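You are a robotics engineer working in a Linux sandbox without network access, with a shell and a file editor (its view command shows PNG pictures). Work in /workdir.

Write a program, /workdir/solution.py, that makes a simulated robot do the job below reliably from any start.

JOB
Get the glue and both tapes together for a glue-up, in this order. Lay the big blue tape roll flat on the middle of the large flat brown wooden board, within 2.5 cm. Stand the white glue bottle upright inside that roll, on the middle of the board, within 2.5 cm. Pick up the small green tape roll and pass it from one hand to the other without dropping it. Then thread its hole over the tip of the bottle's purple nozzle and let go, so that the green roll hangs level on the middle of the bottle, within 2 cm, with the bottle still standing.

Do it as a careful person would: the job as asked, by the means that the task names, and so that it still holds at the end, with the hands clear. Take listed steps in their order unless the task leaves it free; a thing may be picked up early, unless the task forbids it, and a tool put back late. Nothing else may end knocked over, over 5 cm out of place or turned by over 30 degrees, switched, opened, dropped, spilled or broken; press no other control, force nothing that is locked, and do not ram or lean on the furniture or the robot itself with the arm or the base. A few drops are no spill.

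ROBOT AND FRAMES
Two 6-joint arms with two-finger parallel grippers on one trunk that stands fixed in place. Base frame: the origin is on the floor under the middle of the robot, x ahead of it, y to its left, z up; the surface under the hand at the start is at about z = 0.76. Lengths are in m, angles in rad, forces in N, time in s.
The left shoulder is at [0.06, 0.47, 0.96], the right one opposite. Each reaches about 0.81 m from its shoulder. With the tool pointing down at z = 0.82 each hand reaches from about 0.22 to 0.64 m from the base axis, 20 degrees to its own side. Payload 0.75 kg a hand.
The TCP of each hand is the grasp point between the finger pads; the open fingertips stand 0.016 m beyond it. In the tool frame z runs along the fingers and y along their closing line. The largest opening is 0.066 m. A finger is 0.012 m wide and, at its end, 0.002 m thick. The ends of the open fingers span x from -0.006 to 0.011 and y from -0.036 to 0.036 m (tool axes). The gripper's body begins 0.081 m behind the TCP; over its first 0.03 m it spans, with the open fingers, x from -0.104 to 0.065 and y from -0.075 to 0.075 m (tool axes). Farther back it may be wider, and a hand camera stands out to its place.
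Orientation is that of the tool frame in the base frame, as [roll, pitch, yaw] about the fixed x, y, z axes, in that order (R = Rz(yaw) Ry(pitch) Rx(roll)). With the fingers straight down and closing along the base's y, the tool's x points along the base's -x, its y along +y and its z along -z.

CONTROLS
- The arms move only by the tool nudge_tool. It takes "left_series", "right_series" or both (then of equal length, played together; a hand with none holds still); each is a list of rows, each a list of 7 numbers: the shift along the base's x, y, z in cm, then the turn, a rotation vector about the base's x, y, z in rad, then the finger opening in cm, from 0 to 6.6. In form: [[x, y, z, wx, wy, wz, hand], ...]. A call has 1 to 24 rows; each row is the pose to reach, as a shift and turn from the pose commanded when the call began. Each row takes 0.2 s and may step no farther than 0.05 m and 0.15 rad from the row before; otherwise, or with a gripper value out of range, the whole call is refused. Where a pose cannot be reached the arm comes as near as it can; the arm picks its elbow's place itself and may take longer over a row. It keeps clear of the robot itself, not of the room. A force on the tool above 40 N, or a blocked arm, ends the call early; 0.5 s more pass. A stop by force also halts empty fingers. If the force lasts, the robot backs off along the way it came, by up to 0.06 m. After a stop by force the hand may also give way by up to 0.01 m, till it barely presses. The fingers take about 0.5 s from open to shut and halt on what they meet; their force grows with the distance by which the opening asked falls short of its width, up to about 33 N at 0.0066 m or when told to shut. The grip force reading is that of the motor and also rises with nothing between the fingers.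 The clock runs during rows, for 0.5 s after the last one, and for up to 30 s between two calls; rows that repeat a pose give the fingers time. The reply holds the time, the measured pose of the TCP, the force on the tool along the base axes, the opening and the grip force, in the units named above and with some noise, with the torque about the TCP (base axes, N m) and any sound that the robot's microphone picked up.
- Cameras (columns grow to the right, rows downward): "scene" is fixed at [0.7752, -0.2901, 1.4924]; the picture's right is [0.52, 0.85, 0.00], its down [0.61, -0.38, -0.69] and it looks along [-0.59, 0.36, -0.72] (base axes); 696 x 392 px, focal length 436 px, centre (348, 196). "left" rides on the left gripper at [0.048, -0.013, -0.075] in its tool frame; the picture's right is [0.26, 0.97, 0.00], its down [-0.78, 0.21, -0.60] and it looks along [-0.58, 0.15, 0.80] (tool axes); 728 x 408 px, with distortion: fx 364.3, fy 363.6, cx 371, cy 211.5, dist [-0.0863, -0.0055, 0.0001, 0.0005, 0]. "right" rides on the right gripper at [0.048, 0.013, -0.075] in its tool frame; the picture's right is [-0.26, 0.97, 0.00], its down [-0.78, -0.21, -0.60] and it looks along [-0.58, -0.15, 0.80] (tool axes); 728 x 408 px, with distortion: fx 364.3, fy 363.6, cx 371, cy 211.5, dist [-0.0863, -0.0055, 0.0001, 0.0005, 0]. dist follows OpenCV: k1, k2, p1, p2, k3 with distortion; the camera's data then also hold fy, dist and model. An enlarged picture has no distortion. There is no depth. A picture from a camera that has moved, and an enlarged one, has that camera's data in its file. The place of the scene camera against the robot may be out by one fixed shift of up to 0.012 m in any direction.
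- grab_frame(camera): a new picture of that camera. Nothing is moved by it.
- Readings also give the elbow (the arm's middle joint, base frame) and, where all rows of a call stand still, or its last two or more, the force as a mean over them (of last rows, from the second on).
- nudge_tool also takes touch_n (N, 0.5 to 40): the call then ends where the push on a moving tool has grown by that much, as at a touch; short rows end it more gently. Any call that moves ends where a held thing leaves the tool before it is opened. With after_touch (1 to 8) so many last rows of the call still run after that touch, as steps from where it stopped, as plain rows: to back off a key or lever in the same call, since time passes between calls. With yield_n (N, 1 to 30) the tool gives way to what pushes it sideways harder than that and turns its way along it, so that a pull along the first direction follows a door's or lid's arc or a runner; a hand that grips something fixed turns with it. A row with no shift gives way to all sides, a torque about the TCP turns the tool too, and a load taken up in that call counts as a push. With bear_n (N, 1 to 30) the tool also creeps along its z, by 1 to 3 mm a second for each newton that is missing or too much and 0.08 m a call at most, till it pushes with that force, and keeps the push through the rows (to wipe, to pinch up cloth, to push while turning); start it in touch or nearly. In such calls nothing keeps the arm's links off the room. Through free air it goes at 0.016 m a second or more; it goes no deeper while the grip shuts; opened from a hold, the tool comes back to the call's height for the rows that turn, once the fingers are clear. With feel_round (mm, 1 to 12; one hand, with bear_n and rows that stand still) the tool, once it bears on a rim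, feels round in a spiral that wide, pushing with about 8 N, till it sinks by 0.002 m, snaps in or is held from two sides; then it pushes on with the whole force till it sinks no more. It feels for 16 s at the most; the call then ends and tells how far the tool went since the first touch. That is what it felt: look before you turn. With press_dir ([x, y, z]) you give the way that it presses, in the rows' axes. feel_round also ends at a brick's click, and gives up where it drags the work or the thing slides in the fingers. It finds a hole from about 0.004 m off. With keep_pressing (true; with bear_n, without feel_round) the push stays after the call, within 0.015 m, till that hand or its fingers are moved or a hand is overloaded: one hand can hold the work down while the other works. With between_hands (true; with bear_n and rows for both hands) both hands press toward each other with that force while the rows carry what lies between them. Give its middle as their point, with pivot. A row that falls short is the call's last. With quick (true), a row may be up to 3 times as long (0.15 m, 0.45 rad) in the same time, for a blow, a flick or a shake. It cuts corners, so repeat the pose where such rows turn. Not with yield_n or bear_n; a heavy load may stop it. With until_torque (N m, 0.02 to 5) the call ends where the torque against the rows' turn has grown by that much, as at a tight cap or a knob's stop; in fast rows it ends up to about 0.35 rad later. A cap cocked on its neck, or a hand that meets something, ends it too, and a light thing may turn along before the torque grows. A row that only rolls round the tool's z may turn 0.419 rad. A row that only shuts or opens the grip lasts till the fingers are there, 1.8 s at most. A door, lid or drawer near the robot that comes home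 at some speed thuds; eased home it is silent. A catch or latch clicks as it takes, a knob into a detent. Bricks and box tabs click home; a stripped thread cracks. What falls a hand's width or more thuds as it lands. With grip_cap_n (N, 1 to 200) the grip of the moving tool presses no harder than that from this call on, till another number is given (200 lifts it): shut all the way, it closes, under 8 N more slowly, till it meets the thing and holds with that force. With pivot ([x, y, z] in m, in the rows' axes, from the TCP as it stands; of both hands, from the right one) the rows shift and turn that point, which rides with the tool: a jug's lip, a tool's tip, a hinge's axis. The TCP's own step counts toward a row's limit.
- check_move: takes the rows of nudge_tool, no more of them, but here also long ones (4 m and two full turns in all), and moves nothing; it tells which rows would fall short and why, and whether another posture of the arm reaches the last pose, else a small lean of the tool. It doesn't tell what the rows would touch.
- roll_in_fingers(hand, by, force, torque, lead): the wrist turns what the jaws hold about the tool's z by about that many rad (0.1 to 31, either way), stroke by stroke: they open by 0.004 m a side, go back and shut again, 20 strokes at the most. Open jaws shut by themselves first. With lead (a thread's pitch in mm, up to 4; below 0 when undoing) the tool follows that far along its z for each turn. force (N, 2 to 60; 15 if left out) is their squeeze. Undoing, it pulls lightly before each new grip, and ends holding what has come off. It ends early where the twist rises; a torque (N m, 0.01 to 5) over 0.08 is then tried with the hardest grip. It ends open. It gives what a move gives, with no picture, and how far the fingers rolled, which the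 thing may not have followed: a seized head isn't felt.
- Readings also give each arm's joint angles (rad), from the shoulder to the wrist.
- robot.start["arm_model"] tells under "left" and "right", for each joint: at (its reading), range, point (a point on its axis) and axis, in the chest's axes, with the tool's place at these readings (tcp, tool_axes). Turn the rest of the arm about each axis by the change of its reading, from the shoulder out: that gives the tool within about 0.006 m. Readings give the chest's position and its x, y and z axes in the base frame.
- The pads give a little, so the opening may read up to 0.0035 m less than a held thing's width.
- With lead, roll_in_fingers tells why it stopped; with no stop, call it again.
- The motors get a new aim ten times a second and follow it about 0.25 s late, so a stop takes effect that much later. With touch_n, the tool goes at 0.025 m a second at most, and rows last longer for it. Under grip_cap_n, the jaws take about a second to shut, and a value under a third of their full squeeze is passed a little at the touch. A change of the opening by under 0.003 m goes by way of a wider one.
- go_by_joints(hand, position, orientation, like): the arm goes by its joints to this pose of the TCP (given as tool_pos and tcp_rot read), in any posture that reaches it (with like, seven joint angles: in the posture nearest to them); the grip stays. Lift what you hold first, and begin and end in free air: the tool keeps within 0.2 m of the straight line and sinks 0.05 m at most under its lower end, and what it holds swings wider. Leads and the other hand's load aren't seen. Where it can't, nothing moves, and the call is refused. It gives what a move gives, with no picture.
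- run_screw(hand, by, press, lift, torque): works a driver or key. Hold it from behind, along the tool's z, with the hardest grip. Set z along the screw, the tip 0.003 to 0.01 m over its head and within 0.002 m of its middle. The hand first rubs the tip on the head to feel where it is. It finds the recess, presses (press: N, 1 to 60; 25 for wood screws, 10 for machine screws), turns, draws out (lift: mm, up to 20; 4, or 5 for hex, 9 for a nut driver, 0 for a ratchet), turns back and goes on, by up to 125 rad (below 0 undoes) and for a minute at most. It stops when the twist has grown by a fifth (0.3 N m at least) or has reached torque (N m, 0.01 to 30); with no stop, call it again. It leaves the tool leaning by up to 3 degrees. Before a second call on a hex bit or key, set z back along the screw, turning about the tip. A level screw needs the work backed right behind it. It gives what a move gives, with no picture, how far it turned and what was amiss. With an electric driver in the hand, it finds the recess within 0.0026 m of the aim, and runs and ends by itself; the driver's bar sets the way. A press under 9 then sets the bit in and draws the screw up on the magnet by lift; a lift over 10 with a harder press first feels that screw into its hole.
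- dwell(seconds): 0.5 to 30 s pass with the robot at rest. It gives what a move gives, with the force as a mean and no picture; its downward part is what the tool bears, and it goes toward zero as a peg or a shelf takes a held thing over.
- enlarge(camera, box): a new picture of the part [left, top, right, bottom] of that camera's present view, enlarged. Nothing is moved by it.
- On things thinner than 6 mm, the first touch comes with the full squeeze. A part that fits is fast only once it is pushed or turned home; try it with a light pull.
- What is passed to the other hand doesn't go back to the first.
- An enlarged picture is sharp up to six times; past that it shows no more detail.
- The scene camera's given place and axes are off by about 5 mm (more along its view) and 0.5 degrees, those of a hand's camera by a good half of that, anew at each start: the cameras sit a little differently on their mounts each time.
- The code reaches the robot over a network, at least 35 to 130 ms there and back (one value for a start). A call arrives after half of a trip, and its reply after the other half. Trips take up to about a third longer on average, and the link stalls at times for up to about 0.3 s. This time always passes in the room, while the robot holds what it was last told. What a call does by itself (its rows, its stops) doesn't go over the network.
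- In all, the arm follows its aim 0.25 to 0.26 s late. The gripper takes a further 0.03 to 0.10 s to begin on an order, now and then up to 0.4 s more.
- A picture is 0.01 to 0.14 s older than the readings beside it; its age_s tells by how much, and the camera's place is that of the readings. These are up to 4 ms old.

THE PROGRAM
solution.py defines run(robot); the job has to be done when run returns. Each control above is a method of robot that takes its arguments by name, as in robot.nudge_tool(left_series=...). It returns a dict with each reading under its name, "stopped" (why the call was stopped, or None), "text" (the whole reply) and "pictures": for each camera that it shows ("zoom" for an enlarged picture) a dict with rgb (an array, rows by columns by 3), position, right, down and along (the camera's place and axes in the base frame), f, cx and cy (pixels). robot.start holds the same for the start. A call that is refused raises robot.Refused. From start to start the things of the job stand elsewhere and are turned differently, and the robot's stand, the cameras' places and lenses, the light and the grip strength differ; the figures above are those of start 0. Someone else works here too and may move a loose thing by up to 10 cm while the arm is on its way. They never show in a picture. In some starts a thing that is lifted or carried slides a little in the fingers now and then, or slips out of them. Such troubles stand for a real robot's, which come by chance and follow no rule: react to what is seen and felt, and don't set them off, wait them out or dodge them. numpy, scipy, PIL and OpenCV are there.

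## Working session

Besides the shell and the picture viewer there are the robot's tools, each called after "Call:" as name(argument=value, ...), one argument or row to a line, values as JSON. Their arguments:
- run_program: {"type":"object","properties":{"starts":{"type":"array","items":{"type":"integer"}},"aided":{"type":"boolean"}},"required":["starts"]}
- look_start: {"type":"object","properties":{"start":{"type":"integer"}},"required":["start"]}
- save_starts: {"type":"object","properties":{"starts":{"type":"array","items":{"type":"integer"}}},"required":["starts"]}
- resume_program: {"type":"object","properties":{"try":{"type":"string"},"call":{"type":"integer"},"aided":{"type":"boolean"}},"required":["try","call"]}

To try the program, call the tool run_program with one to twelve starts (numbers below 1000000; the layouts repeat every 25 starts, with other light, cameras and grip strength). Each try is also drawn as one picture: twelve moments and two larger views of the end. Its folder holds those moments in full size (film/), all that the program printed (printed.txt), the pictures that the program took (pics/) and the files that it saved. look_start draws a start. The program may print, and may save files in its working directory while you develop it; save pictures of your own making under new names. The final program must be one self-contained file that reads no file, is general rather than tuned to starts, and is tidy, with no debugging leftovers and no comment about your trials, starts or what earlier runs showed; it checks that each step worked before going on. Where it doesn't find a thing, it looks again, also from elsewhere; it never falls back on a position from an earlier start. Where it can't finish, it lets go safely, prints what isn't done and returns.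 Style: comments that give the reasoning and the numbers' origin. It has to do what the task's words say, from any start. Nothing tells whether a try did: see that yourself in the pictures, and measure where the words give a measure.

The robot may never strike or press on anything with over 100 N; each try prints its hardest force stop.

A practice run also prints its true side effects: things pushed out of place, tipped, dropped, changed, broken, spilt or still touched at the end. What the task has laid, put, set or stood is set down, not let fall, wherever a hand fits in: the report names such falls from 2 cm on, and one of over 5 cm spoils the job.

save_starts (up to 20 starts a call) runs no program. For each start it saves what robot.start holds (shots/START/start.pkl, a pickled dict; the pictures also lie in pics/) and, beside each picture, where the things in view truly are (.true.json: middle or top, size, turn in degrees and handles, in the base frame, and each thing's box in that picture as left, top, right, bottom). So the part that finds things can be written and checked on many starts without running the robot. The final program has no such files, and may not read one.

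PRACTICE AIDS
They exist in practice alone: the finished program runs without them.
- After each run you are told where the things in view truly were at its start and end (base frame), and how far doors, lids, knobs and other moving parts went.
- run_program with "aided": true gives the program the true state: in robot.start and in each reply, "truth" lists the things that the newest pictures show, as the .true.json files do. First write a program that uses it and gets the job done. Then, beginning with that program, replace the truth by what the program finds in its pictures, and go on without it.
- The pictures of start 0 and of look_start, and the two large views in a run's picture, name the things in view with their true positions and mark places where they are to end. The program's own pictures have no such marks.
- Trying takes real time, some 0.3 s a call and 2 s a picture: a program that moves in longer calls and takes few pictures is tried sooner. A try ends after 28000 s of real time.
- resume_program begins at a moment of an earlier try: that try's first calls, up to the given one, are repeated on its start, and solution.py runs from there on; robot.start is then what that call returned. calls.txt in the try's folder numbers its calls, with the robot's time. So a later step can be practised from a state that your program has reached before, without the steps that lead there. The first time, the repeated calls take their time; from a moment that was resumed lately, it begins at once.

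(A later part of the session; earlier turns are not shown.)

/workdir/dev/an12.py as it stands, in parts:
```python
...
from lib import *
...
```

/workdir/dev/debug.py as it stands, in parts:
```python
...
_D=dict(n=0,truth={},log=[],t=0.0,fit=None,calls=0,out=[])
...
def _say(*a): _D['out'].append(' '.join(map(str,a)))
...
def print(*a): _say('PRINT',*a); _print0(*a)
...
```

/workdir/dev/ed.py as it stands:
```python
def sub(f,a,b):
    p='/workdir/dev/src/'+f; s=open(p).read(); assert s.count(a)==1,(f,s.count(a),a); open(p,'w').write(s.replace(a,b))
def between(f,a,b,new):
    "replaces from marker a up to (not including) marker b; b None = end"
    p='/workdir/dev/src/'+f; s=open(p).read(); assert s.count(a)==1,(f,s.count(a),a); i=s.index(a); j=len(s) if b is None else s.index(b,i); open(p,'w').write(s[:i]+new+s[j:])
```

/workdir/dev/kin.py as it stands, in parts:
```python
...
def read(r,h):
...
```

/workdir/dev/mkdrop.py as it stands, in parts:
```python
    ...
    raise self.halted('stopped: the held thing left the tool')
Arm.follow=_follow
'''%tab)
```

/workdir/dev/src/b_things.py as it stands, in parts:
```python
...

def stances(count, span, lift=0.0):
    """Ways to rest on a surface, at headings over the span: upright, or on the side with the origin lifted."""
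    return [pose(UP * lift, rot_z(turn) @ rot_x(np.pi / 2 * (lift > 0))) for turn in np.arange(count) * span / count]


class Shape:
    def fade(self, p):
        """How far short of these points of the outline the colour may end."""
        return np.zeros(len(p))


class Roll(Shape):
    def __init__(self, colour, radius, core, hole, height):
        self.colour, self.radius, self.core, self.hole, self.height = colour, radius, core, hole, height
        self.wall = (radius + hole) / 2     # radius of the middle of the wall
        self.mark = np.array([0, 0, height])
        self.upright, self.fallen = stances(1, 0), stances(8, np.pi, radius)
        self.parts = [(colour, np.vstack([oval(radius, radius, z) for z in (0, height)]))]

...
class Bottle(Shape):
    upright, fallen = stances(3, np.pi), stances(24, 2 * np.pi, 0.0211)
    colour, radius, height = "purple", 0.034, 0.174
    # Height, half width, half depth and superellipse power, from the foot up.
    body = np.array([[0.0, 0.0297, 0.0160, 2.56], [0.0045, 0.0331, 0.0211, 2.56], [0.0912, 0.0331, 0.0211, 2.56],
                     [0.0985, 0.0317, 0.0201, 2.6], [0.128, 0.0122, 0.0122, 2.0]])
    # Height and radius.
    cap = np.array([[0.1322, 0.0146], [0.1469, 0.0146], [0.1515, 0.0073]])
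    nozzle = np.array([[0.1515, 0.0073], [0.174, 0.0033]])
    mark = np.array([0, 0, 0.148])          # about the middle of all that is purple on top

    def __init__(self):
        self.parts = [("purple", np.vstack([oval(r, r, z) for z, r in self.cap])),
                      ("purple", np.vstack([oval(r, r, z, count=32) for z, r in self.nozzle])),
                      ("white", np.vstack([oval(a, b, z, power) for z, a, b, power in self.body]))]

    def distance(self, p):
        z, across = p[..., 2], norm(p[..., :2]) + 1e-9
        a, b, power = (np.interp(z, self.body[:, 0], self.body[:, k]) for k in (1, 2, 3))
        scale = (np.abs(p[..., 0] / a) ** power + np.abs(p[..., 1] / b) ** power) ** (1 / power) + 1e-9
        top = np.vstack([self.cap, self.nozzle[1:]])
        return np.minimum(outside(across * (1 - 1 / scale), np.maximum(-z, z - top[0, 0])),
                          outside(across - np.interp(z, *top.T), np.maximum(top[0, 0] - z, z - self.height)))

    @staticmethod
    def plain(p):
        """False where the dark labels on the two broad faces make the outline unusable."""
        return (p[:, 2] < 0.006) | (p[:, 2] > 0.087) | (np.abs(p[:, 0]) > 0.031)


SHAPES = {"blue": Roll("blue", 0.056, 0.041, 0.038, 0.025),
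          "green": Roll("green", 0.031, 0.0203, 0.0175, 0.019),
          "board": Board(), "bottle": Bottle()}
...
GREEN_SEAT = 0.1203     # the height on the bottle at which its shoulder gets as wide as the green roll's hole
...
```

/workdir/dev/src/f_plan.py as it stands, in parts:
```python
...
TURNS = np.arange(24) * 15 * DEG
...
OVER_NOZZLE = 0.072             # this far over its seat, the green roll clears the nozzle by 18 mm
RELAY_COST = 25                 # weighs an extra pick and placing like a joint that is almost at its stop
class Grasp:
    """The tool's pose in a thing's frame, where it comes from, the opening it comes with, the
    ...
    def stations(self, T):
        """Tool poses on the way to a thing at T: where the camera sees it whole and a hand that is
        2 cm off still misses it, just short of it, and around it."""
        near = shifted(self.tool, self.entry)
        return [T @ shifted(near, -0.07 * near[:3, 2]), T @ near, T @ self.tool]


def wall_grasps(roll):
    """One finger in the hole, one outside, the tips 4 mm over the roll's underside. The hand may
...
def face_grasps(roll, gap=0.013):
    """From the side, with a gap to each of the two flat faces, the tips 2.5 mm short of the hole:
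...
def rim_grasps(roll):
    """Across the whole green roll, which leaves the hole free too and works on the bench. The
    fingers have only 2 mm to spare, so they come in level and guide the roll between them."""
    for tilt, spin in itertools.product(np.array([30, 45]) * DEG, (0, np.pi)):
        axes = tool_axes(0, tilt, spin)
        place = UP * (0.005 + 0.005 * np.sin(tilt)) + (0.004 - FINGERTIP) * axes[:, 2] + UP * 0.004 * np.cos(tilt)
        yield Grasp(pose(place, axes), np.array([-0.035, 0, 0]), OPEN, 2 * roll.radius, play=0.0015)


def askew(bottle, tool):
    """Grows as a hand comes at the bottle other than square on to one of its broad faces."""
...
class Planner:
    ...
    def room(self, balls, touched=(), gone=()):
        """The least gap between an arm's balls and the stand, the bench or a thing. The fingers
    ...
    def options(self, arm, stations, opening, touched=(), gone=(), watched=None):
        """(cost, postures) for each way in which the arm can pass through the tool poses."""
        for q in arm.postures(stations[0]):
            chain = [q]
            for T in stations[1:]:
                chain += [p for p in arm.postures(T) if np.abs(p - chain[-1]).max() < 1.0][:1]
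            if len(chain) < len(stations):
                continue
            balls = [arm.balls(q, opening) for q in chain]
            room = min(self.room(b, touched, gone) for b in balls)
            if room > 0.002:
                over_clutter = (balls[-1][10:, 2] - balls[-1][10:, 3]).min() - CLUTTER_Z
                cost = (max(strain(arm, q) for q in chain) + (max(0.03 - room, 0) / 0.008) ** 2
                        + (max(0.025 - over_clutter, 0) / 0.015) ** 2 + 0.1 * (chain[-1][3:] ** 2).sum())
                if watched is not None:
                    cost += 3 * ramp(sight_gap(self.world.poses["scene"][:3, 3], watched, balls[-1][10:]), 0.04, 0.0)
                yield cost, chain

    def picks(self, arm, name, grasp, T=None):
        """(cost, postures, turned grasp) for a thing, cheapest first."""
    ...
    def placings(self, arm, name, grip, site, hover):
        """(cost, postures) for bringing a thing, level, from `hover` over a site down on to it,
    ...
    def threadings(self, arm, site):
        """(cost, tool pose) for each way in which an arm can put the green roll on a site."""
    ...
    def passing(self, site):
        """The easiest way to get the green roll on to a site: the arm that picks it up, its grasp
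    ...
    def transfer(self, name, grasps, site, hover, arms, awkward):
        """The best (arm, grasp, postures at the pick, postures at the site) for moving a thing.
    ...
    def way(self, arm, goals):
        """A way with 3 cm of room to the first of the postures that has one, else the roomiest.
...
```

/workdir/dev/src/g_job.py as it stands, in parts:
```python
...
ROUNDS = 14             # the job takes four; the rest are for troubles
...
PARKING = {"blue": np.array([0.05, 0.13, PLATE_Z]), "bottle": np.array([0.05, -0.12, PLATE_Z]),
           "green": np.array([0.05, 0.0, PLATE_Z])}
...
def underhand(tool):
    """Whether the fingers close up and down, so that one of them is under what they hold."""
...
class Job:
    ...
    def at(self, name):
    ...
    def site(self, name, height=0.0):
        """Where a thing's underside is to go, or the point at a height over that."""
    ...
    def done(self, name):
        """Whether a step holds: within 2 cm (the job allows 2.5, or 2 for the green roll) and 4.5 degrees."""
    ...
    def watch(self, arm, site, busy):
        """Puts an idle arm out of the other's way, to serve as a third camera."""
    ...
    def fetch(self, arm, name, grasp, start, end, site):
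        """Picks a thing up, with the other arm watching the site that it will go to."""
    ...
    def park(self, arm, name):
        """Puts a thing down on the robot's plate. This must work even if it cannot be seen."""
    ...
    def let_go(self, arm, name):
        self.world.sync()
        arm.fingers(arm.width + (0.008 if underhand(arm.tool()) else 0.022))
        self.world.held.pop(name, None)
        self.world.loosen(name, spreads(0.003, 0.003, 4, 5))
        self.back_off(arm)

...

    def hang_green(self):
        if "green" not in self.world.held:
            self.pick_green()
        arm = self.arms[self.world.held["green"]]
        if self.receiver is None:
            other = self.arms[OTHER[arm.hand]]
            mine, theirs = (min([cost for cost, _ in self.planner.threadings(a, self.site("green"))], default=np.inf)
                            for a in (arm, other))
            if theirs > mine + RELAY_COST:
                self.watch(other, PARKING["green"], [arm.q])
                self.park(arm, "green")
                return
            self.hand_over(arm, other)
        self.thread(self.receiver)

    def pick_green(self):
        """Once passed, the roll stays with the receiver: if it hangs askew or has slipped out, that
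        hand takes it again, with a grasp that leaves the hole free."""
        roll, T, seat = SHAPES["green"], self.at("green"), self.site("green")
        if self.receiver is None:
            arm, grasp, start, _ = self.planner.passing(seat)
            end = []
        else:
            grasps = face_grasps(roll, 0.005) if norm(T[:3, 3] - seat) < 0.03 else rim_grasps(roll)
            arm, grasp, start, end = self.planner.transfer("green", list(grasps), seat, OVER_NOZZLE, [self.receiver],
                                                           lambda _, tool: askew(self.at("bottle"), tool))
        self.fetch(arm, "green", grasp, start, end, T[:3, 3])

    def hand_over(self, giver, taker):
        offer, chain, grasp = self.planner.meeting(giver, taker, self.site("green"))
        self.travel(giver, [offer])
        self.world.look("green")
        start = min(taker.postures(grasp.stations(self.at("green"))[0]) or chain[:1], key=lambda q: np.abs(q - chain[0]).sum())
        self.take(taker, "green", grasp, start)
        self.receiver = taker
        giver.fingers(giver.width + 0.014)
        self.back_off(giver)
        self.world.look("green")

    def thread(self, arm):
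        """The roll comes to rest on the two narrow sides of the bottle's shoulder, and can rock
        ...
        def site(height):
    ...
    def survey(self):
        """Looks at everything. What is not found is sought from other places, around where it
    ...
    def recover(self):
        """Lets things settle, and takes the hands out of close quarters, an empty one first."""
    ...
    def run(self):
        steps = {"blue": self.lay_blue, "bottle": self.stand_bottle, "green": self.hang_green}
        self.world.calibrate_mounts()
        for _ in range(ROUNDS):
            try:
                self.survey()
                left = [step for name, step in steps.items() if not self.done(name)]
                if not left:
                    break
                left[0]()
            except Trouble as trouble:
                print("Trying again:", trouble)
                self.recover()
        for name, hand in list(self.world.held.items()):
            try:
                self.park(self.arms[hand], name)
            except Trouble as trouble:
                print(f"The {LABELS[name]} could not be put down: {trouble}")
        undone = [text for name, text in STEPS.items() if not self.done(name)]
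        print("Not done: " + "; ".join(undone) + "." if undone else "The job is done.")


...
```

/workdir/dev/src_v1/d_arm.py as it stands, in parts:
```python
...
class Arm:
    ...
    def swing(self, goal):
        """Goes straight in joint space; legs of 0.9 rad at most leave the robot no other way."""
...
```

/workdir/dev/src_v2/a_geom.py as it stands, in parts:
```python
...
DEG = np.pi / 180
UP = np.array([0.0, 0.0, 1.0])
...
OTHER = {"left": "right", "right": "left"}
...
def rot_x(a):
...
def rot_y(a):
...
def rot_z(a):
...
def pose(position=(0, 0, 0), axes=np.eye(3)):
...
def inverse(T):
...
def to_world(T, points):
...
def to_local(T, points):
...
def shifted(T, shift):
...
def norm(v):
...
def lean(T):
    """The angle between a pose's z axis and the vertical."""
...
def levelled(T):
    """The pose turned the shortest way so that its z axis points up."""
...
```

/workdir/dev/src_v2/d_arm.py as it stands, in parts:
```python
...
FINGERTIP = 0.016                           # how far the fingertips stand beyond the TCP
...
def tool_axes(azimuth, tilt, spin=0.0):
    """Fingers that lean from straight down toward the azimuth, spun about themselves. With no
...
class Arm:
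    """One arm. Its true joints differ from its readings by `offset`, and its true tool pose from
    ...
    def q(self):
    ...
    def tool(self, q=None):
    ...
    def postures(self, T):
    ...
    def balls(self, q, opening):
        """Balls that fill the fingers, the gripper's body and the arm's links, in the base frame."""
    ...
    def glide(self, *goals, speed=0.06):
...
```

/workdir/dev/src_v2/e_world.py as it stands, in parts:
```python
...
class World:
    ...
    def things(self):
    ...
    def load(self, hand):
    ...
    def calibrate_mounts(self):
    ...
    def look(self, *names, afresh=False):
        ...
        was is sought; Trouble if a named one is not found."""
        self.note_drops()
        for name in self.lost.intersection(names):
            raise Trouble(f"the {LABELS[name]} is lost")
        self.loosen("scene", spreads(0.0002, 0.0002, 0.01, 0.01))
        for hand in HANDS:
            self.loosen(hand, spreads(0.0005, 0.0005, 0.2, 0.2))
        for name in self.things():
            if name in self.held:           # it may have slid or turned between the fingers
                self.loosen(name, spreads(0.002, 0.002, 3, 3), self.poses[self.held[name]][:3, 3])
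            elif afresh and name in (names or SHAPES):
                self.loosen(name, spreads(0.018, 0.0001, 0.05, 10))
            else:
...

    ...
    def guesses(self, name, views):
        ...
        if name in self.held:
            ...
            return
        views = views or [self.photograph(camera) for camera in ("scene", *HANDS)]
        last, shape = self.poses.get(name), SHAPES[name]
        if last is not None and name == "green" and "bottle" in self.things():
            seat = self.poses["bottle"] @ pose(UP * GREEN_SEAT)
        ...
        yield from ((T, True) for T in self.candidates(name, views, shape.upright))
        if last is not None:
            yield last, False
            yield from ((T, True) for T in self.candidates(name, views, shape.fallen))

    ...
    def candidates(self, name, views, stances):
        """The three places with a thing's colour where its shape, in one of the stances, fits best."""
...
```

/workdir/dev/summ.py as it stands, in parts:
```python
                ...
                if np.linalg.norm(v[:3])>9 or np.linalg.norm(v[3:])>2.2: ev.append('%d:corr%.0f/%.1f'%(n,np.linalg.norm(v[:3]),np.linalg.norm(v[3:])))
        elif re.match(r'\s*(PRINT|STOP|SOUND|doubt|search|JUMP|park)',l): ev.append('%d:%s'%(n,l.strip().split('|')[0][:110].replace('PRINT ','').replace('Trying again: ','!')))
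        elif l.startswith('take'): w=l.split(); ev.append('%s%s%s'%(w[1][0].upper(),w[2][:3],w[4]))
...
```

```bash
cd /workdir; python3 dev/an12.py 21 | cut -c1-170; cat > dev/state.py <<'EOF'
import sys; sys.path.insert(0,'/workdir/dev')
from lib import *
def job_at(run,n):
    L=pickle.load(open(f'/workdir/runs/{run}/log.pkl','rb')); e=[e for e in L if e['n']>=n][0]
    w=World.__new__(World); w.robot=None; w.poses=e['poses']; w.covariance=e['cov']; w.held=e['held']; w.mounts=e['mounts']; w.synced=e['synced']
    w.lenses={c:dict(l,rgb=np.zeros(l['rgb'])) for c,l in e['lenses'].items()}; w.arms={}
    for h,d in e['arms'].items():
        a=w.arms[h]=Arm.__new__(Arm); a.__dict__.update({k:(v if v.ndim else v.item()) for k,v in d.items()}); a.robot=None; a.hand=h
    w.__dict__.update(e.get('world',{}))
    j=Job.__new__(Job); j.world=w; j.arms=w.arms; j.planner=Planner(w); j.receiver=w.arms.get(e.get('receiver'))
    return j,e
EOF
cat > /tmp/a.py <<'EOF'
import sys; sys.path.insert(0,'dev')
from state import *
j,e=job_at('021_start104',72); P=j.planner; arm=j.receiver; T=j.at('green'); B=j.at('bottle')
print('tool in bottle',(inverse(B)@arm.tool())[:3,2:].T*100)
for g in face_grasps(SHAPES['green'],0.005):
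    for t in map(g.turned,TURNS):
        st=t.stations(T); qs=[arm.postures(s) for s in st]
        if any(qs): print((inverse(B)@st[2])[:3,2]*100,[len(q) for q in qs],[round(1000*P.room(arm.balls(q[0],g.opening),('green',)),1) for q in qs if q])
    print('placings',len(P.placings(arm,'green',g.tool,j.site('green'),OVER_NOZZLE)))
EOF
python3 /tmp/a.py
```

```text
021_start100 az  -0 tip r 19.9 pitch -0.2 [  1.2  -0.4 123.7][-0.1 -0.2] [  0.3  -0.6 120.1][0.3 0.1] -> [  0.1  -0.4 119.8][-0.1 -2.3] 2 yaw 156
021_start101 az  14 tip r 21.4 pitch 0.5 [  0.7   0.3 121.3][-0.  -0.1] [ -0.    0.2 120.2][0.3 0.4] -> [  0.    0.6 120.2][0.1 1.7] 2 yaw 267
021_start103 az   0 tip r 21.5 pitch -0.3 [  0.9  -0.5 123.9][0.1 0.1] [  0.2   0.  120. ][0.4 0.2] -> [  0.2  -0.1 120.1][0.3 0.1] 0 yaw 94
021_start104 az  -2 tip r 19.9 pitch -0.1 [ -1.   -0.1 125.4][0.1 0.1] [  0.3   0.4 119.9][0.3 0. ] -> [  0.1   0.6 120. ][0.7 6.4] 7 yaw 189
021_start106 az   1 tip r 19.6 pitch -0.0 [  0.8  -0.6 125. ][-0.1 -0.1] [  0.   -0.6 120.1][-0.5  0. ] -> [  0.   -0.2 120. ][-0.1 -0.9] 1 yaw 220
021_start108 az  -1 tip r 20.7 pitch 0.4 [ -0.3  -0.1 124.2][-0.  -0.1] [ -0.2  -0.  120.8][-0.1  0.1] -> [ -0.   -0.1 120.2][-0.7 -0.5] 1 yaw 296
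021_start109 az   2 tip r -7.9 pitch -45.1 [  0.2  -0.1 124.2][-0.2 -0.5] [ -0.1   0.2 119.9][ 0.2 -0.1] -> [ -0.   -0.4 120. ][ 0.  -0.4] 180 yaw 194
021_start112 az  -1 tip r 20.4 pitch -0.6 [  0.    0.4 123.6][-0.2 -0.2] [ -0.3  -0.1 120.4][-0.5  0. ] -> [ -0.2  -0.3 120.1][-1.1 -0. ] 1 yaw 136
021_start113 az   1 tip r 20.4 pitch -0.4 [  0.8  -0.5 125. ][-0.1  0. ] [ -0.   -0.3 120.1][0.2 0.1] -> [ -0.1  -0.2 120. ][ 0.1 -2.1] 2 yaw 25
tool in bottle [[  -1.2 -100.    -0.5]
 [   0.8   12.6   12.7]]
[-71.3 -69.6   8.6] [2, 2, 2] [np.float64(33.2), np.float64(22.9), np.float64(-1.1)]
[-50.7 -85.6  10.2] [1, 1, 1] [np.float64(29.8), np.float64(24.6), np.float64(0.6)]
[-26.7 -95.7  11.1] [2, 2, 2] [np.float64(19.5), np.float64(25.9), np.float64(1.9)]
[ -0.8 -99.4  11.3] [2, 2, 2] [np.float64(0.5), np.float64(26.4), np.float64(2.4)]
[ 25.1 -96.2  10.7] [2, 2, 2] [np.float64(0.3), np.float64(26.1), np.float64(2.0)]
[-100.     0.9    0.8] [2, 2, 2] [np.float64(50.4), np.float64(22.0), np.float64(-2.9)]
[-96.8 -24.8   3.7] [2, 2, 2] [np.float64(43.8), np.float64(21.0), np.float64(-3.4)]
[-87.  -48.9   6.3] [2, 2, 2] [np.float64(38.0), np.float64(21.3), np.float64(-2.8)]
placings 15
[-71.3 -69.6   8.6] [2, 2, 2] [np.float64(33.5), np.float64(22.9), np.float64(-1.1)]
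[-50.7 -85.6  10.2] [1, 1, 1] [np.float64(30.0), np.float64(24.6), np.float64(0.6)]
[-26.7 -95.7  11.1] [2, 2, 2] [np.float64(21.1), np.float64(25.9), np.float64(1.9)]
[ -0.8 -99.4  11.3] [2, 2, 2] [np.float64(0.8), np.float64(26.4), np.float64(2.4)]
[ 25.1 -96.2  10.7] [2, 2, 2] [np.float64(0.1), np.float64(26.1), np.float64(2.0)]
[-100.     0.9    0.8] [2, 2, 2] [np.float64(50.9), np.float64(22.0), np.float64(-2.9)]
[-96.8 -24.8   3.7] [2, 2, 2] [np.float64(44.3), np.float64(21.0), np.float64(-3.4)]
[-87.  -48.9   6.3] [2, 2, 2] [np.float64(38.3), np.float64(21.3), np.float64(-2.8)]
placings 15
```

```bash
cd /workdir; cat > /tmp/e.py <<'EOF'
import sys; sys.path.insert(0,'dev')
from ed import *
between('f_plan.py','def face_grasps(roll, gap=0.013):','def rim_grasps','''def face_grasps(roll, gap=0.013, slant=0.0):
    """From the side, with a gap to each of the two flat faces, the tips 2.5 mm short of the hole:
    this leaves the hole free for the cap. It needs room under the roll. If the fingers come at a
    slant, they set the roll square to themselves as they shut."""
    for spin in (np.pi / 2, -np.pi / 2):
        axes = tool_axes(0, np.pi / 2 - slant, spin)
        place = np.array([-roll.hole - 0.0025, 0, roll.height / 2]) - FINGERTIP * axes[:, 2] - 0.002 * axes[:, 0]
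        yield Grasp(pose(place, axes), -0.025 * axes[:, 2], roll.height + 2 * gap, roll.height, play=gap / 3)


''')
EOF
python3 /tmp/e.py; cat > /tmp/a.py <<'EOF'
import sys; sys.path.insert(0,'dev')
from state import *
roll=SHAPES['green']
for r in sorted(glob.glob('runs/018_*')+glob.glob('runs/020_*'))+['runs/021_start104']:
    n=pickle.load(open(r+'/log.pkl','rb'))[-1]['n']
    j,e=job_at(r[5:],n); P=j.planner; arm=j.receiver; B=j.at('bottle'); out=[]
    for tilt in (7,-7):
        s=np.sign((inverse(B)@arm.tool())[1,3]); j.world.poses['green']=B@pose([0,0.0007*s*np.sign(tilt),GREEN_SEAT],rot_x(-s*tilt*DEG))
        for gs in (face_grasps(roll,0.005),face_grasps(roll,0.005,7*DEG),rim_grasps(roll)):
            out.append(min([c for g in gs for c,_,_ in P.picks(arm,'green',g)[:1]],default=999))
    print(r[5:],np.array(out).round(0),end=' | ')
EOF
python3 /tmp/a.py
```

```text
018_start10 [14. 10.  3. 10. 10.  3.] | 018_start12 [14. 11.  3. 10. 10.  6.] | 018_start13 [14. 11.  3. 10. 10.  8.] | 018_start14 [14. 11.  3. 11. 10.  3.] | 018_start15 [14. 10.  3. 10. 10.  3.] | 018_start16 [ 15.  11.   4.  10.  10. 999.] | 018_start17 [ 16.  11.  15.  11.  11. 999.] | 018_start18 [999.  11.   3.  10.  10.   3.] | 018_start2 [14. 10.  3. 10. 10.  3.] | 018_start6 [14. 10.  3. 10. 10.  4.] | 018_start8 [14. 10.  3. 10. 10.  3.] | 018_start9 [14. 10.  3. 10. 10.  3.] | 020_start19 [14. 10.  3. 10. 10.  3.] | 020_start20 [ 16.  11.  20.  11.  11. 999.] | 020_start21 [14. 10.  3. 10. 10.  4.] | 020_start22 [ 18.  13. 999.  12.  14. 999.] | 020_start23 [ 17.  12.  23.  11.  11. 999.] | 020_start24 [14. 10.  3. 10. 10.  3.] | 020_start25 [999.  10.   3.  10.  10.   3.] | 020_start28 [15. 11.  3. 10. 10.  7.] | 020_start29 [14. 10.  3. 10. 10.  3.] | 020_start30 [14. 10.  3. 10.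 10.  3.] | 020_start36 [999.  11.   3.  11.  10.   3.] | 020_start43 [999.  11.   3.  10.  10.   3.] | 021_start104 [999.  11.   3.  10.  10.   3.] | 
```

```bash
cd /workdir; cat > /tmp/e.py <<'EOF'
import sys; sys.path.insert(0,'dev')
from ed import *
between('f_plan.py','def face_grasps(roll, gap=0.013, slant=0.0):','def rim_grasps','''def face_grasps(roll, gap=0.013):
    """From the side, with a gap to each of the two flat faces, the tips 2.5 mm short of the hole:
    this leaves the hole free for the cap. It needs room on both sides of the roll."""
    for spin in (np.pi / 2, -np.pi / 2):
        axes = tool_axes(0, np.pi / 2, spin)
        place = np.array([-roll.hole - 0.0025 - FINGERTIP, 0, roll.height / 2]) - 0.002 * axes[:, 0]
        yield Grasp(pose(place, axes), -0.025 * axes[:, 2], roll.height + 2 * gap, roll.height, play=gap / 3)


''')
sub('f_plan.py','''        2 cm off still misses it, just short of it, and around it."""
''','''        2 cm off still misses it, just short of it, and around it. A thing that leans by under
        10 degrees is come at as if it were level; the fingers set it so as they shut."""
        if lean(T) < 10 * DEG:
            T = shifted(levelled(T), (T - levelled(T))[:3, :3] @ to_world(self.tool, FINGERTIP * UP))
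''')
sub('f_plan.py','OPEN, 2 * roll.radius, play=0.0015)','OPEN, 2 * roll.radius, cost=12, play=0.0015)')
sub('f_plan.py','            if room > 0.002:\n','            if room > 0.001:\n')
EOF
python3 /tmp/e.py; sed -i 's/face_grasps(roll,0.005,7\*DEG),//' /tmp/a.py; python3 /tmp/a.py
```

```text
018_start10 [10. 15. 12. 15.] | 018_start12 [10. 15. 12. 15.] | 018_start13 [10. 15. 12. 15.] | 018_start14 [11. 15. 12. 15.] | 018_start15 [10. 15. 12. 15.] | 018_start16 [11. 18. 13. 19.] | 018_start17 [ 11. 999.  13. 999.] | 018_start18 [10. 15. 12. 15.] | 018_start2 [10. 15. 12. 15.] | 018_start6 [10. 15. 12. 15.] | 018_start8 [10. 15. 12. 15.] | 018_start9 [10. 15. 12. 15.] | 020_start19 [10. 15. 12. 15.] | 020_start20 [ 11. 999.  13. 999.] | 020_start21 [10. 15. 12. 15.] | 020_start22 [ 13. 999.  15. 999.] | 020_start23 [ 12. 999.  14. 999.] | 020_start24 [10. 15. 12. 15.] | 020_start25 [10. 15. 12. 15.] | 020_start28 [11. 15. 13. 15.] | 020_start29 [10. 15. 12. 15.] | 020_start30 [10. 15. 12. 15.] | 020_start36 [11. 15. 13. 15.] | 020_start43 [10. 15. 12. 15.] | 021_start104 [11. 15. 12. 15.] | 
```

```bash
cd /workdir; cat > /tmp/e.py <<'EOF'
import sys; sys.path.insert(0,'dev')
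from ed import *
between('b_things.py','def stances(count, span, lift=0.0):','class Shape:','''def stances(count, span, lift=0.0, spin=0.0):
    """Ways to rest on a surface, at headings over the span: upright, or on the side with the origin lifted."""
    return [pose(UP * lift, rot_z(turn) @ rot_x(np.pi / 2 * (lift > 0)) @ rot_z(spin))
            for turn in np.arange(count) * span / count]


''')
sub('b_things.py','stances(8, np.pi, radius)','stances(8, np.pi, radius)')
sub('b_things.py','''    upright, fallen = stances(3, np.pi), stances(24, 2 * np.pi, 0.0211)
''','''    upright = stances(3, np.pi)
    fallen = stances(24, 2 * np.pi, 0.0211) + stances(24, 2 * np.pi, 0.0331, np.pi / 2)
''')
between('e_world.py','        if name in self.held:\n            T, pivot','        views = views or [self.photograph','''        if name in self.held:               # it can only have swung about the fingers' closing line
            hand, T = self.poses[self.held[name]], self.poses[name]
            swings = [(abs(angle), hand @ pose(axes=rot_y(angle)) @ inverse(hand) @ T) for angle in np.arange(-4, 5) * 22 * DEG]
            swings = [(angle + 0.5 * lean(swung), swung) for angle, swung in swings if lean(swung) < lean(T) + 30 * DEG]
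            yield from ((swung, False) for _, swung in sorted(swings, key=lambda swing: swing[0]))
            return
''')
between('e_world.py','''        if last is not None and name == "green" and "bottle" in self.things():''','        if last is not None:\n            yield last, False','''        bottle = self.poses["bottle"] if name == "green" and "bottle" in self.things() else None
        on_bottle = bottle is not None and last is not None and norm((bottle - last)[:2, 3]) < 0.05
        if on_bottle:
            yield bottle @ pose(UP * GREEN_SEAT), False
        yield from ((T, True) for T in self.candidates(name, views, shape.upright))
        if on_bottle:                       # caught on the nozzle, it leans by some 35 degrees on the cap's edge
            yield from ((bottle @ turn @ pose((0.008, 0, 0.157), rot_y(35 * DEG)), False) for turn in stances(6, 2 * np.pi))
''')
sub('g_job.py','(0.008 if underhand(arm.tool()) else 0.022)','(0.014 if underhand(arm.tool()) else 0.022)')
between('g_job.py','    def hang_green(self):','    def hand_over(self','''    def hang_green(self):
        if "green" not in self.world.held:
            self.pick_green()
        arm = self.arms[self.world.held["green"]]
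        other = self.arms[OTHER[arm.hand]]
        if self.receiver is None:
            mine, theirs = (min([cost for cost, _ in self.planner.threadings(a, self.site("green"))], default=np.inf)
                            for a in (arm, other))
            if theirs <= mine + RELAY_COST:
                self.hand_over(arm, other)
                arm = other
        # A hand with a finger in the hole that cannot pass the roll on lays it where it can be taken better.
        if norm(to_local(self.at("green"), to_world(arm.tool(), np.outer((-0.5, 0.5), (0, arm.width, 0))))[:, :2]).min() < 0.02:
            self.watch(other, PARKING["green"], [arm.q])
            self.park(arm, "green")
        else:
            self.thread(arm)

    def pick_green(self):
        """Once passed, the roll stays with the receiver: if it hangs askew or has slipped out, that
        hand takes it again, if it can with a grasp that leaves the hole free."""
        roll, place, seat, end = SHAPES["green"], self.at("green")[:3, 3], self.site("green"), []
        if self.receiver is None:
            arm, grasp, start, _ = self.planner.passing(seat)
        else:
            try:
                arm, grasp, start, end = self.planner.transfer(
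                    "green", [*face_grasps(roll, 0.005), *rim_grasps(roll)], seat, OVER_NOZZLE, [self.receiver],
                    lambda _, tool: askew(self.at("bottle"), tool))
            except Trouble:
                if norm(place - seat) < 0.06 or norm(place - PARKING["green"]) < 0.04:
                    raise
                arm, grasp, start, end = self.planner.transfer(
                    "green", list(wall_grasps(roll)), PARKING["green"], 0.05, [self.receiver], any_way)
        self.fetch(arm, "green", grasp, start, end, place)

''')
between('g_job.py','        self.world.calibrate_mounts()','        for name, hand in list(self.world.held.items()):','''        troubles = []
        self.world.calibrate_mounts()
        for _ in range(ROUNDS):
            try:
                self.survey()
                left = [step for name, step in steps.items() if not self.done(name)]
                if not left:
                    break
                left[0]()
            except Trouble as trouble:
                print(f"Trouble: {trouble}.")
                troubles.append(str(trouble))
                self.recover()
                if troubles[-4:] == [str(trouble)] * 4:     # more of the same would not help
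                    break
''')
EOF
python3 /tmp/e.py; python3 - <<'EOF'
import sys; sys.path.insert(0,'/workdir/dev')
from state import *
roll=SHAPES['green']
for g in [*wall_grasps(roll),*face_grasps(roll),*rim_grasps(roll)]:
    print(round(1000*norm(to_world(g.tool,np.outer((-0.5,0.5),(0,g.width,0)))[:,:2]).min(),1),end=' ')
for r in ['021_start110','020_start21','018_start2']:
    j,e=job_at(r,40); P=j.planner; j.world.held={}; j.world.poses['green']=pose(PARKING['green'])
    for h,arm in j.arms.items():
        print(r,h,[round(c,1) for g in rim_grasps(roll) for c,_,_ in P.picks(arm,'green',g)[:1]],[round(c,1) for g in rim_grasps(roll) for c,_ in P.placings(arm,'green',g.tool,j.site('green'),OVER_NOZZLE)[:1]])
EOF
```

```text
17.5 17.5 17.6 17.6 17.8 17.8 18.0 18.0 36.1 36.1 31.6 31.6 32.1 32.1 021_start110 left [np.float64(21.3), np.float64(20.0), np.float64(21.7), np.float64(19.5)] [np.float64(20.0), np.float64(30.1), np.float64(0.1), np.float64(0.6)]
021_start110 right [np.float64(21.3), np.float64(20.0), np.float64(21.7), np.float64(19.5)] [np.float64(0.1), np.float64(1.1), np.float64(0.2), np.float64(0.5)]
020_start21 left [np.float64(21.3), np.float64(20.0), np.float64(21.7), np.float64(19.5)] [np.float64(0.4), np.float64(2.7)]
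020_start21 right [np.float64(21.3), np.float64(20.0), np.float64(21.7), np.float64(19.5)] [np.float64(0.5), np.float64(1.6), np.float64(0.2), np.float64(0.5)]
018_start2 left [np.float64(21.3), np.float64(20.0), np.float64(21.7), np.float64(19.5)] [np.float64(11.7), np.float64(19.0), np.float64(2.6), np.float64(3.0)]
018_start2 right [np.float64(21.3), np.float64(20.0), np.float64(21.7), np.float64(19.5)] []
```

```bash
cd /workdir; cat > /tmp/e.py <<'EOF'
import sys; sys.path.insert(0,'dev')
from ed import *
sub('g_job.py','''        # A hand with a finger in the hole that cannot pass the roll on lays it where it can be taken better.
        if norm(to_local(self.at("green"), to_world(arm.tool(), np.outer((-0.5, 0.5), (0, arm.width, 0))))[:, :2]).min() < 0.02:
''','''        # A hand that still has a finger in the hole lays the roll where it can be taken in a better way.
        pads = to_world(arm.tool(), np.outer((-0.5, 0.5), (0, arm.width, 0)))
        if norm(to_local(self.at("green"), pads)[:, :2]).min() < SHAPES["green"].wall:
''')
EOF
python3 /tmp/e.py; python3 - <<'EOF'
s=open('/workdir/dev/mkdrop.py').read()
s=s.replace("Arm.follow=_follow\n","""Arm.follow=_follow
_lg1=Job.let_go
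def _lg(self,arm,name):
    if name=='green' and arm is self.receiver and _D['plan'][:2]==['taker','seat']:
        _D['plan'][0]='none'; T=arm.tool(); arm.glide(shifted(T,UP*0.004-0.0025*_D['plan'][2]*T[:3,2])); _say('PRINT askew on purpose')
    _lg1(self,arm,name)
Job.let_go=_lg
""")
open('/workdir/dev/mkdrop.py','w').write(s)
EOF
sed -i "s/'Trying again: '/'Trouble: '/" dev/summ.py
python3 dev/mkdrop.py 104:bottle:lift:1 105:bottle:carry:0.4 110:taker:carry:0.8 111:taker:hover:1 114:taker:seat:1 115:taker:seat:-1 116:bottle:hover:1 117:bottle:lift:0.8
```

```text
1758 lines
```

Call:
run_program(
  starts=[104,105,110,111,114,115,116,117],
  aided=true,
)

```text
start 104: the program ran to its end; ended at 176 s after 185 calls; force stops 0; side effects: glue is still touched; picture: runs/022_start104/film.png
truly, at the start (base frame, m): masking tape middle [0.254, -0.081, 0.772], turned -180.0 degrees; walnut offcut middle [0.484, -0.036, 0.77], turned 175.0 degrees; glue bottle middle [0.447, 0.123, 0.847], turned -88.0 degrees; insulating tape middle [0.339, -0.217, 0.769], turned -34.0 degrees; polishing cloth middle [0.516, -0.27, 0.768], its own corners [[0.455, -0.14, 0.761], [0.534, -0.291, 0.761], [0.558, -0.399, 0.761], [0.654, -0.259, 0.761]], 70% lying open; bench brush middle [0.518, 0.269, 0.783], turned -90.0 degrees; pencil middle [0.595, 0.255, 0.764], turned -81.0 degrees; guitar end jack plug middle [0.65, -0.23, 0.767], turned 179.0 degrees
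truly, at the end (base frame, m): masking tape middle [0.485, -0.037, 0.792], turned -95.0 degrees; walnut offcut middle [0.484, -0.036, 0.77], turned 175.0 degrees; glue bottle middle [0.31, 0.123, 0.977], turned -90.0 degrees; insulating tape middle [0.339, -0.217, 0.769], turned -34.0 degrees; bench brush middle [0.518, 0.269, 0.783], turned -90.0 degrees; polishing cloth middle [0.516, -0.27, 0.768], its own corners [[0.455, -0.14, 0.761], [0.534, -0.291, 0.761], [0.558, -0.399, 0.761], [0.654, -0.259, 0.761]], 70% lying open; pencil middle [0.595, 0.255, 0.764], turned -81.0 degrees
plan ['bottle', 'lift', 1.0]
Trouble: the left arm stopped: the held thing left the tool.
Trouble: the left arm finds no clear way.
Trouble: the left arm finds no clear way.
Trouble: the left arm finds no clear way.
Trouble: the left arm finds no clear way.
The glue bottle could not be put down: the left arm finds no clear way
Not done: the glue bottle does not stand inside the blue roll; the green roll does not hang level on the bottle.
looks 44 calls 185 real 261

start 105: the program ran to its end; ended at 279 s after 266 calls; force stops 0; side effects: none; picture: runs/022_start105/film.png
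truly, at the start (base frame, m): masking tape middle [0.33, -0.03, 0.772], turned -90.0 degrees; walnut offcut middle [0.504, 0.024, 0.77], turned 120.0 degrees; glue bottle middle [0.266, 0.092, 0.847], turned -126.0 degrees; insulating tape middle [0.343, -0.148, 0.769], turned 88.0 degrees; bench brush middle [0.518, 0.269, 0.783], turned -90.0 degrees; polishing cloth middle [0.516, -0.27, 0.768], its own corners [[0.455, -0.14, 0.761], [0.534, -0.291, 0.761], [0.558, -0.399, 0.761], [0.654, -0.259, 0.761]], 70% lying open; pencil middle [0.595, 0.255, 0.764], turned -81.0 degrees
truly, at the end (base frame, m): masking tape middle [0.506, 0.023, 0.792], turned -37.0 degrees; walnut offcut middle [0.504, 0.024, 0.77], turned 120.0 degrees; glue bottle middle [0.506, 0.024, 0.867], turned -165.0 degrees; insulating tape middle [0.506, 0.024, 0.91], turned -14.0 degrees; bench brush middle [0.518, 0.269, 0.783], turned -90.0 degrees; pencil middle [0.595, 0.255, 0.764], turned -81.0 degrees; black test probe middle [0.675, 0.145, 0.765], turned -90.0 degrees; red test probe middle [0.675, -0.005, 0.765], turned -90.0 degrees; maple test block middle [0.61, 0.4, 0.795], turned -78.0 degrees; wiping cloth middle [0.765, 0.395, 0.761], its own corners [[0.691, 0.49, 0.761], [0.67, 0.321, 0.761], [0.839, 0.3, 0.761], [0.86, 0.469, 0.761]], 100% lying open; guitar end jack plug middle [0.65, -0.23, 0.767], turned 179.0 degrees; meter dial middle [0.892, 0.07, 0.799], turned to 0.0 degrees (shut 0.0, open 110.0); polishing cloth middle [0.516, -0.27, 0.768], its own corners [[0.455, -0.14, 0.761], [0.534, -0.291, 0.761], [0.558, -0.399, 0.761], [0.654, -0.259, 0.761]], 70% lying open
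truly, parts that move: guitar volume knob turns from 0 (shut) to 270 (open) degrees: 270 at the start, 270 to 270 on the way, 270 at the end; inner tone knob turns from 0 (shut) to 270 (open) degrees: 135 at the start, 135 to 135 on the way, 135 at the end; outer tone knob turns from 0 (shut) to 270 (open) degrees: 270 at the start, 270 to 270 on the way, 270 at the end; meter dial turns from 0 (shut) to 110 (open) degrees: 0 at the start, 0 to 0 on the way, 0 at the end
plan ['bottle', 'carry', 0.4]
Trouble: the right arm stopped: the held thing left the tool.
The job is done.
looks 63 calls 266 real 389

start 110: the program ran to its end; ended at 247 s after 225 calls; force stops 0; side effects: none; picture: runs/022_start110/film.png
truly, at the start (base frame, m): masking tape middle [0.303, 0.0, 0.772], turned 94.0 degrees; walnut offcut middle [0.5, -0.031, 0.77], turned -43.0 degrees; glue bottle middle [0.405, 0.151, 0.847], turned -48.0 degrees; insulating tape middle [0.309, -0.235, 0.769], turned -96.0 degrees; bench brush middle [0.518, 0.269, 0.783], turned -90.0 degrees; pencil middle [0.595, 0.255, 0.764], turned -81.0 degrees; maple test block middle [0.61, 0.4, 0.795], turned -78.0 degrees; polishing cloth middle [0.516, -0.27, 0.768], its own corners [[0.455, -0.14, 0.761], [0.534, -0.291, 0.761], [0.558, -0.399, 0.761], [0.654, -0.259, 0.761]], 70% lying open; black test probe middle [0.675, 0.145, 0.765], turned -90.0 degrees
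truly, at the end (base frame, m): masking tape middle [0.5, -0.032, 0.792], turned 74.0 degrees; walnut offcut middle [0.5, -0.031, 0.77], turned -43.0 degrees; glue bottle middle [0.5, -0.033, 0.867], turned -105.0 degrees; insulating tape middle [0.494, -0.304, 0.771], turned -175.0 degrees; polishing cloth middle [0.524, -0.273, 0.763], its own corners [[0.451, -0.143, 0.763], [0.533, -0.291, 0.761], [0.597, -0.404, 0.761], [0.665, -0.248, 0.761]], 77% lying open; red test probe middle [0.675, -0.005, 0.765], turned -90.0 degrees; guitar end jack plug middle [0.65, -0.23, 0.767], turned 179.0 degrees; black test probe middle [0.675, 0.145, 0.765], turned -90.0 degrees; amp end jack plug middle [0.72, -0.23, 0.767], turned 178.0 degrees; pencil middle [0.595, 0.255, 0.764], turned -81.0 degrees; bench brush middle [0.518, 0.269, 0.783], turned -90.0 degrees
truly, parts that move: meter dial turns from 0 (shut) to 110 (open) degrees: 0 at the start, 0 to 0 on the way, 0 at the end
plan ['taker', 'carry', 0.8]
Trouble: the left arm stopped: the held thing left the tool.
Trouble: no free arm can bring the green roll to its place.
Trouble: no free arm can bring the green roll to its place.
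Trouble: no free arm can bring the green roll to its place.
Trouble: no free arm can bring the green roll to its place.
Not done: the green roll does not hang level on the bottle.
looks 47 calls 225 real 325

start 111: the program ran to its end; ended at 303 s after 265 calls; force stops 0; side effects: none; picture: runs/022_start111/film.png
truly, at the start (base frame, m): masking tape middle [0.3, 0.006, 0.772], turned 71.0 degrees; walnut offcut middle [0.501, 0.009, 0.77], turned -12.0 degrees; glue bottle middle [0.456, 0.119, 0.847], turned -30.0 degrees; insulating tape middle [0.355, -0.179, 0.769], turned -110.0 degrees; bench brush middle [0.518, 0.319, 0.783], turned -90.0 degrees; polishing cloth middle [0.516, -0.22, 0.768], its own corners [[0.455, -0.09, 0.761], [0.534, -0.241, 0.761], [0.559, -0.349, 0.761], [0.654, -0.209, 0.761]], 70% lying open; pencil middle [0.595, 0.305, 0.764], turned -81.0 degrees
truly, at the end (base frame, m): masking tape middle [0.501, 0.009, 0.792], turned 22.0 degrees; walnut offcut middle [0.501, 0.009, 0.77], turned -12.0 degrees; glue bottle middle [0.503, 0.009, 0.867], turned -91.0 degrees; insulating tape middle [0.502, 0.009, 0.91], turned -150.0 degrees; polishing cloth middle [0.516, -0.22, 0.768], its own corners [[0.455, -0.09, 0.761], [0.534, -0.241, 0.761], [0.559, -0.349, 0.761], [0.654, -0.209, 0.761]], 70% lying open; red test probe middle [0.675, 0.045, 0.765], turned -90.0 degrees; guitar end jack plug middle [0.65, -0.18, 0.767], turned 179.0 degrees; black test probe middle [0.675, 0.195, 0.765], turned -90.0 degrees; bench brush middle [0.518, 0.319, 0.783], turned -90.0 degrees; pencil middle [0.595, 0.305, 0.764], turned -81.0 degrees; amp end jack plug middle [0.72, -0.18, 0.767], turned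 178.0 degrees
truly, parts that move: meter dial turns from 0 (shut) to 110 (open) degrees: 0 at the start, 0 to 0 on the way, 0 at the end
plan ['taker', 'hover', 1.0]
Trouble: the left arm stopped: the held thing left the tool.
The job is done.
looks 57 calls 265 real 390

start 114: the program ran to its end; ended at 272 s after 238 calls; force stops 0; side effects: none; picture: runs/022_start114/film.png
truly, at the start (base frame, m): masking tape middle [0.262, -0.052, 0.772], turned 60.0 degrees; walnut offcut middle [0.491, 0.035, 0.77], turned 152.0 degrees; glue bottle middle [0.291, 0.104, 0.847], turned 7.0 degrees; insulating tape middle [0.312, -0.283, 0.769], turned -56.0 degrees; bench brush middle [0.518, 0.269, 0.783], turned -90.0 degrees; pencil middle [0.595, 0.255, 0.764], turned -81.0 degrees; maple test block middle [0.61, 0.4, 0.795], turned -78.0 degrees; polishing cloth middle [0.516, -0.27, 0.768], its own corners [[0.455, -0.14, 0.761], [0.534, -0.291, 0.761], [0.558, -0.399, 0.761], [0.654, -0.259, 0.761]], 70% lying open; black test probe middle [0.675, 0.145, 0.765], turned -90.0 degrees
truly, at the end (base frame, m): masking tape middle [0.492, 0.034, 0.792], turned 135.0 degrees; walnut offcut middle [0.491, 0.035, 0.77], turned 152.0 degrees; glue bottle middle [0.494, 0.034, 0.867], turned -1.0 degrees; insulating tape middle [0.493, 0.034, 0.91], turned 170.0 degrees; bench brush middle [0.518, 0.269, 0.783], turned -90.0 degrees; pencil middle [0.595, 0.255, 0.764], turned -81.0 degrees; black test probe middle [0.675, 0.145, 0.765], turned -90.0 degrees; maple test block middle [0.61, 0.4, 0.795], turned -78.0 degrees; red test probe middle [0.675, -0.005, 0.765], turned -90.0 degrees; wiping cloth middle [0.765, 0.395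, 0.761], its own corners [[0.691, 0.49, 0.761], [0.67, 0.321, 0.761], [0.839, 0.3, 0.761], [0.86, 0.469, 0.761]], 100% lying open; meter dial middle [0.892, 0.07, 0.799], turned to 0.0 degrees (shut 0.0, open 110.0); black test lead middle [0.902, 0.189, 0.762]; guitar end jack plug middle [0.65, -0.23, 0.767], turned 179.0 degrees
truly, parts that move: guitar volume knob turns from 0 (shut) to 270 (open) degrees: 270 at the start, 270 to 270 on the way, 270 at the end; outer tone knob turns from 0 (shut) to 270 (open) degrees: 270 at the start, 270 to 270 on the way, 270 at the end; meter dial turns from 0 (shut) to 110 (open) degrees: 0 at the start, 0 to 0 on the way, 0 at the end
plan ['taker', 'seat', 1.0]
The job is done.
looks 64 calls 238 real 379

start 115: the program ran to its end; ended at 406 s after 356 calls; force stops 0; side effects: none; picture: runs/022_start115/film.png
truly, at the start (base frame, m): masking tape middle [0.327, -0.054, 0.772], turned 153.0 degrees; walnut offcut middle [0.509, 0.043, 0.77], turned -98.0 degrees; glue bottle middle [0.332, 0.095, 0.847], turned 34.0 degrees; insulating tape middle [0.276, -0.193, 0.769], turned -16.0 degrees; bench brush middle [0.518, 0.269, 0.783], turned -90.0 degrees; polishing cloth middle [0.516, -0.27, 0.768], its own corners [[0.455, -0.14, 0.761], [0.534, -0.291, 0.761], [0.558, -0.399, 0.761], [0.654, -0.259, 0.761]], 70% lying open
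truly, at the end (base frame, m): masking tape middle [0.511, 0.042, 0.792], turned 158.0 degrees; walnut offcut middle [0.509, 0.043, 0.77], turned -98.0 degrees; glue bottle middle [0.512, 0.042, 0.867], turned 16.0 degrees; insulating tape middle [0.512, 0.042, 0.91], turned -141.0 degrees; bench brush middle [0.518, 0.269, 0.783], turned -90.0 degrees; pencil middle [0.595, 0.255, 0.764], turned -81.0 degrees; black test probe middle [0.675, 0.145, 0.765], turned -90.0 degrees; maple test block middle [0.61, 0.4, 0.795], turned -78.0 degrees; red test probe middle [0.675, -0.005, 0.765], turned -90.0 degrees; wiping cloth middle [0.765, 0.395, 0.761], its own corners [[0.691, 0.49, 0.761], [0.67, 0.321, 0.761], [0.839, 0.3, 0.761], [0.86, 0.469, 0.761]], 100% lying open; meter dial middle [0.892, 0.07, 0.799], turned to 0.0 degrees (shut 0.0, open 110.0); guitar end jack plug middle [0.65, -0.23, 0.767], turned 179.0 degrees
truly, parts that move: meter dial turns from 0 (shut) to 110 (open) degrees: 0 at the start, 0 to 0 on the way, 0 at the end
plan ['taker', 'seat', -1.0]
Trouble: the left hand does not get to its place.
The job is done.
looks 128 calls 356 real 664

start 116: the program ran to its end; ended at 212 s after 201 calls; force stops 0; side effects: none; picture: runs/022_start116/film.png
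truly, at the start (base frame, m): masking tape middle [0.289, -0.093, 0.772], turned 78.0 degrees; walnut offcut middle [0.506, -0.099, 0.77], turned 12.0 degrees; glue bottle middle [0.427, 0.108, 0.847], turned -10.0 degrees; insulating tape middle [0.329, -0.374, 0.769], turned 169.0 degrees; bench brush middle [0.518, 0.169, 0.783], turned -90.0 degrees; polishing cloth middle [0.516, -0.37, 0.768], its own corners [[0.455, -0.24, 0.761], [0.534, -0.391, 0.761], [0.558, -0.499, 0.761], [0.654, -0.359, 0.761]], 70% lying open; pencil middle [0.595, 0.155, 0.764], turned -81.0 degrees; maple test block middle [0.61, 0.3, 0.795], turned -78.0 degrees
truly, at the end (base frame, m): masking tape middle [0.506, -0.098, 0.792], turned 49.0 degrees; walnut offcut middle [0.506, -0.099, 0.77], turned 13.0 degrees; glue bottle middle [0.508, -0.101, 0.867], turned 45.0 degrees; insulating tape middle [0.508, -0.102, 0.91], turned 121.0 degrees; bench brush middle [0.518, 0.169, 0.783], turned -90.0 degrees; pencil middle [0.595, 0.155, 0.764], turned -81.0 degrees; black test probe middle [0.675, 0.045, 0.765], turned -90.0 degrees; red test probe middle [0.675, -0.105, 0.765], turned -90.0 degrees; maple test block middle [0.61, 0.3, 0.795], turned -78.0 degrees; polishing cloth middle [0.516, -0.37, 0.768], its own corners [[0.455, -0.24, 0.761], [0.534, -0.391, 0.761], [0.558, -0.499, 0.761], [0.654, -0.359, 0.761]], 70% lying open; guitar end jack plug middle [0.65, -0.33, 0.767], turned 179.0 degrees
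truly, parts that move: meter dial turns from 0 (shut) to 110 (open) degrees: 0 at the start, 0 to 0 on the way, 0 at the end
plan ['bottle', 'hover', 1.0]
Trouble: the right arm stopped: the held thing left the tool.
The job is done.
looks 45 calls 201 real 297

start 117: the program ran to its end; ended at 294 s after 307 calls; force stops 0; side effects: none; picture: runs/022_start117/film.png
truly, at the start (base frame, m): masking tape middle [0.291, -0.166, 0.772], turned 3.0 degrees; walnut offcut middle [0.474, -0.166, 0.77], turned -88.0 degrees; glue bottle middle [0.322, -0.013, 0.847], turned -24.0 degrees; insulating tape middle [0.3, -0.512, 0.769], turned 129.0 degrees; bench brush middle [0.518, 0.069, 0.783], turned -90.0 degrees; polishing cloth middle [0.516, -0.47, 0.768], its own corners [[0.456, -0.34, 0.761], [0.534, -0.491, 0.761], [0.559, -0.599, 0.761], [0.654, -0.459, 0.761]], 70% lying open; pencil middle [0.595, 0.055, 0.764], turned -81.0 degrees; maple test block middle [0.61, 0.2, 0.795], turned -78.0 degrees
truly, at the end (base frame, m): masking tape middle [0.475, -0.167, 0.792], turned -26.0 degrees; walnut offcut middle [0.474, -0.166, 0.77], turned -88.0 degrees; glue bottle middle [0.478, -0.166, 0.867], turned 15.0 degrees; insulating tape middle [0.478, -0.167, 0.91], turned 114.0 degrees; bench brush middle [0.518, 0.069, 0.783], turned -90.0 degrees; pencil middle [0.595, 0.055, 0.764], turned -81.0 degrees; black test probe middle [0.675, -0.055, 0.765], turned -90.0 degrees; maple test block middle [0.61, 0.2, 0.795], turned -78.0 degrees; red test probe middle [0.675, -0.205, 0.765], turned -90.0 degrees; wiping cloth middle [0.765, 0.195, 0.761], its own corners [[0.691, 0.29, 0.761], [0.67, 0.121, 0.761], [0.839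, 0.1, 0.761], [0.86, 0.269, 0.761]], 100% lying open
truly, parts that move: press ram slides from 0 (shut) to 56 (open) mm: -0 at the start, -0 to -0 on the way, -0 at the end; press lever turns from 0 (shut) to 112 (open) degrees: -0 at the start, -0 to -0 on the way, -0 at the end; meter dial turns from 0 (shut) to 110 (open) degrees: 0 at the start, 0 to 0 on the way, 0 at the end
plan ['bottle', 'lift', 0.8]
Trouble: something has moved.
Trouble: the right arm stopped: the held thing left the tool.
The job is done.
looks 66 calls 307 real 418
```

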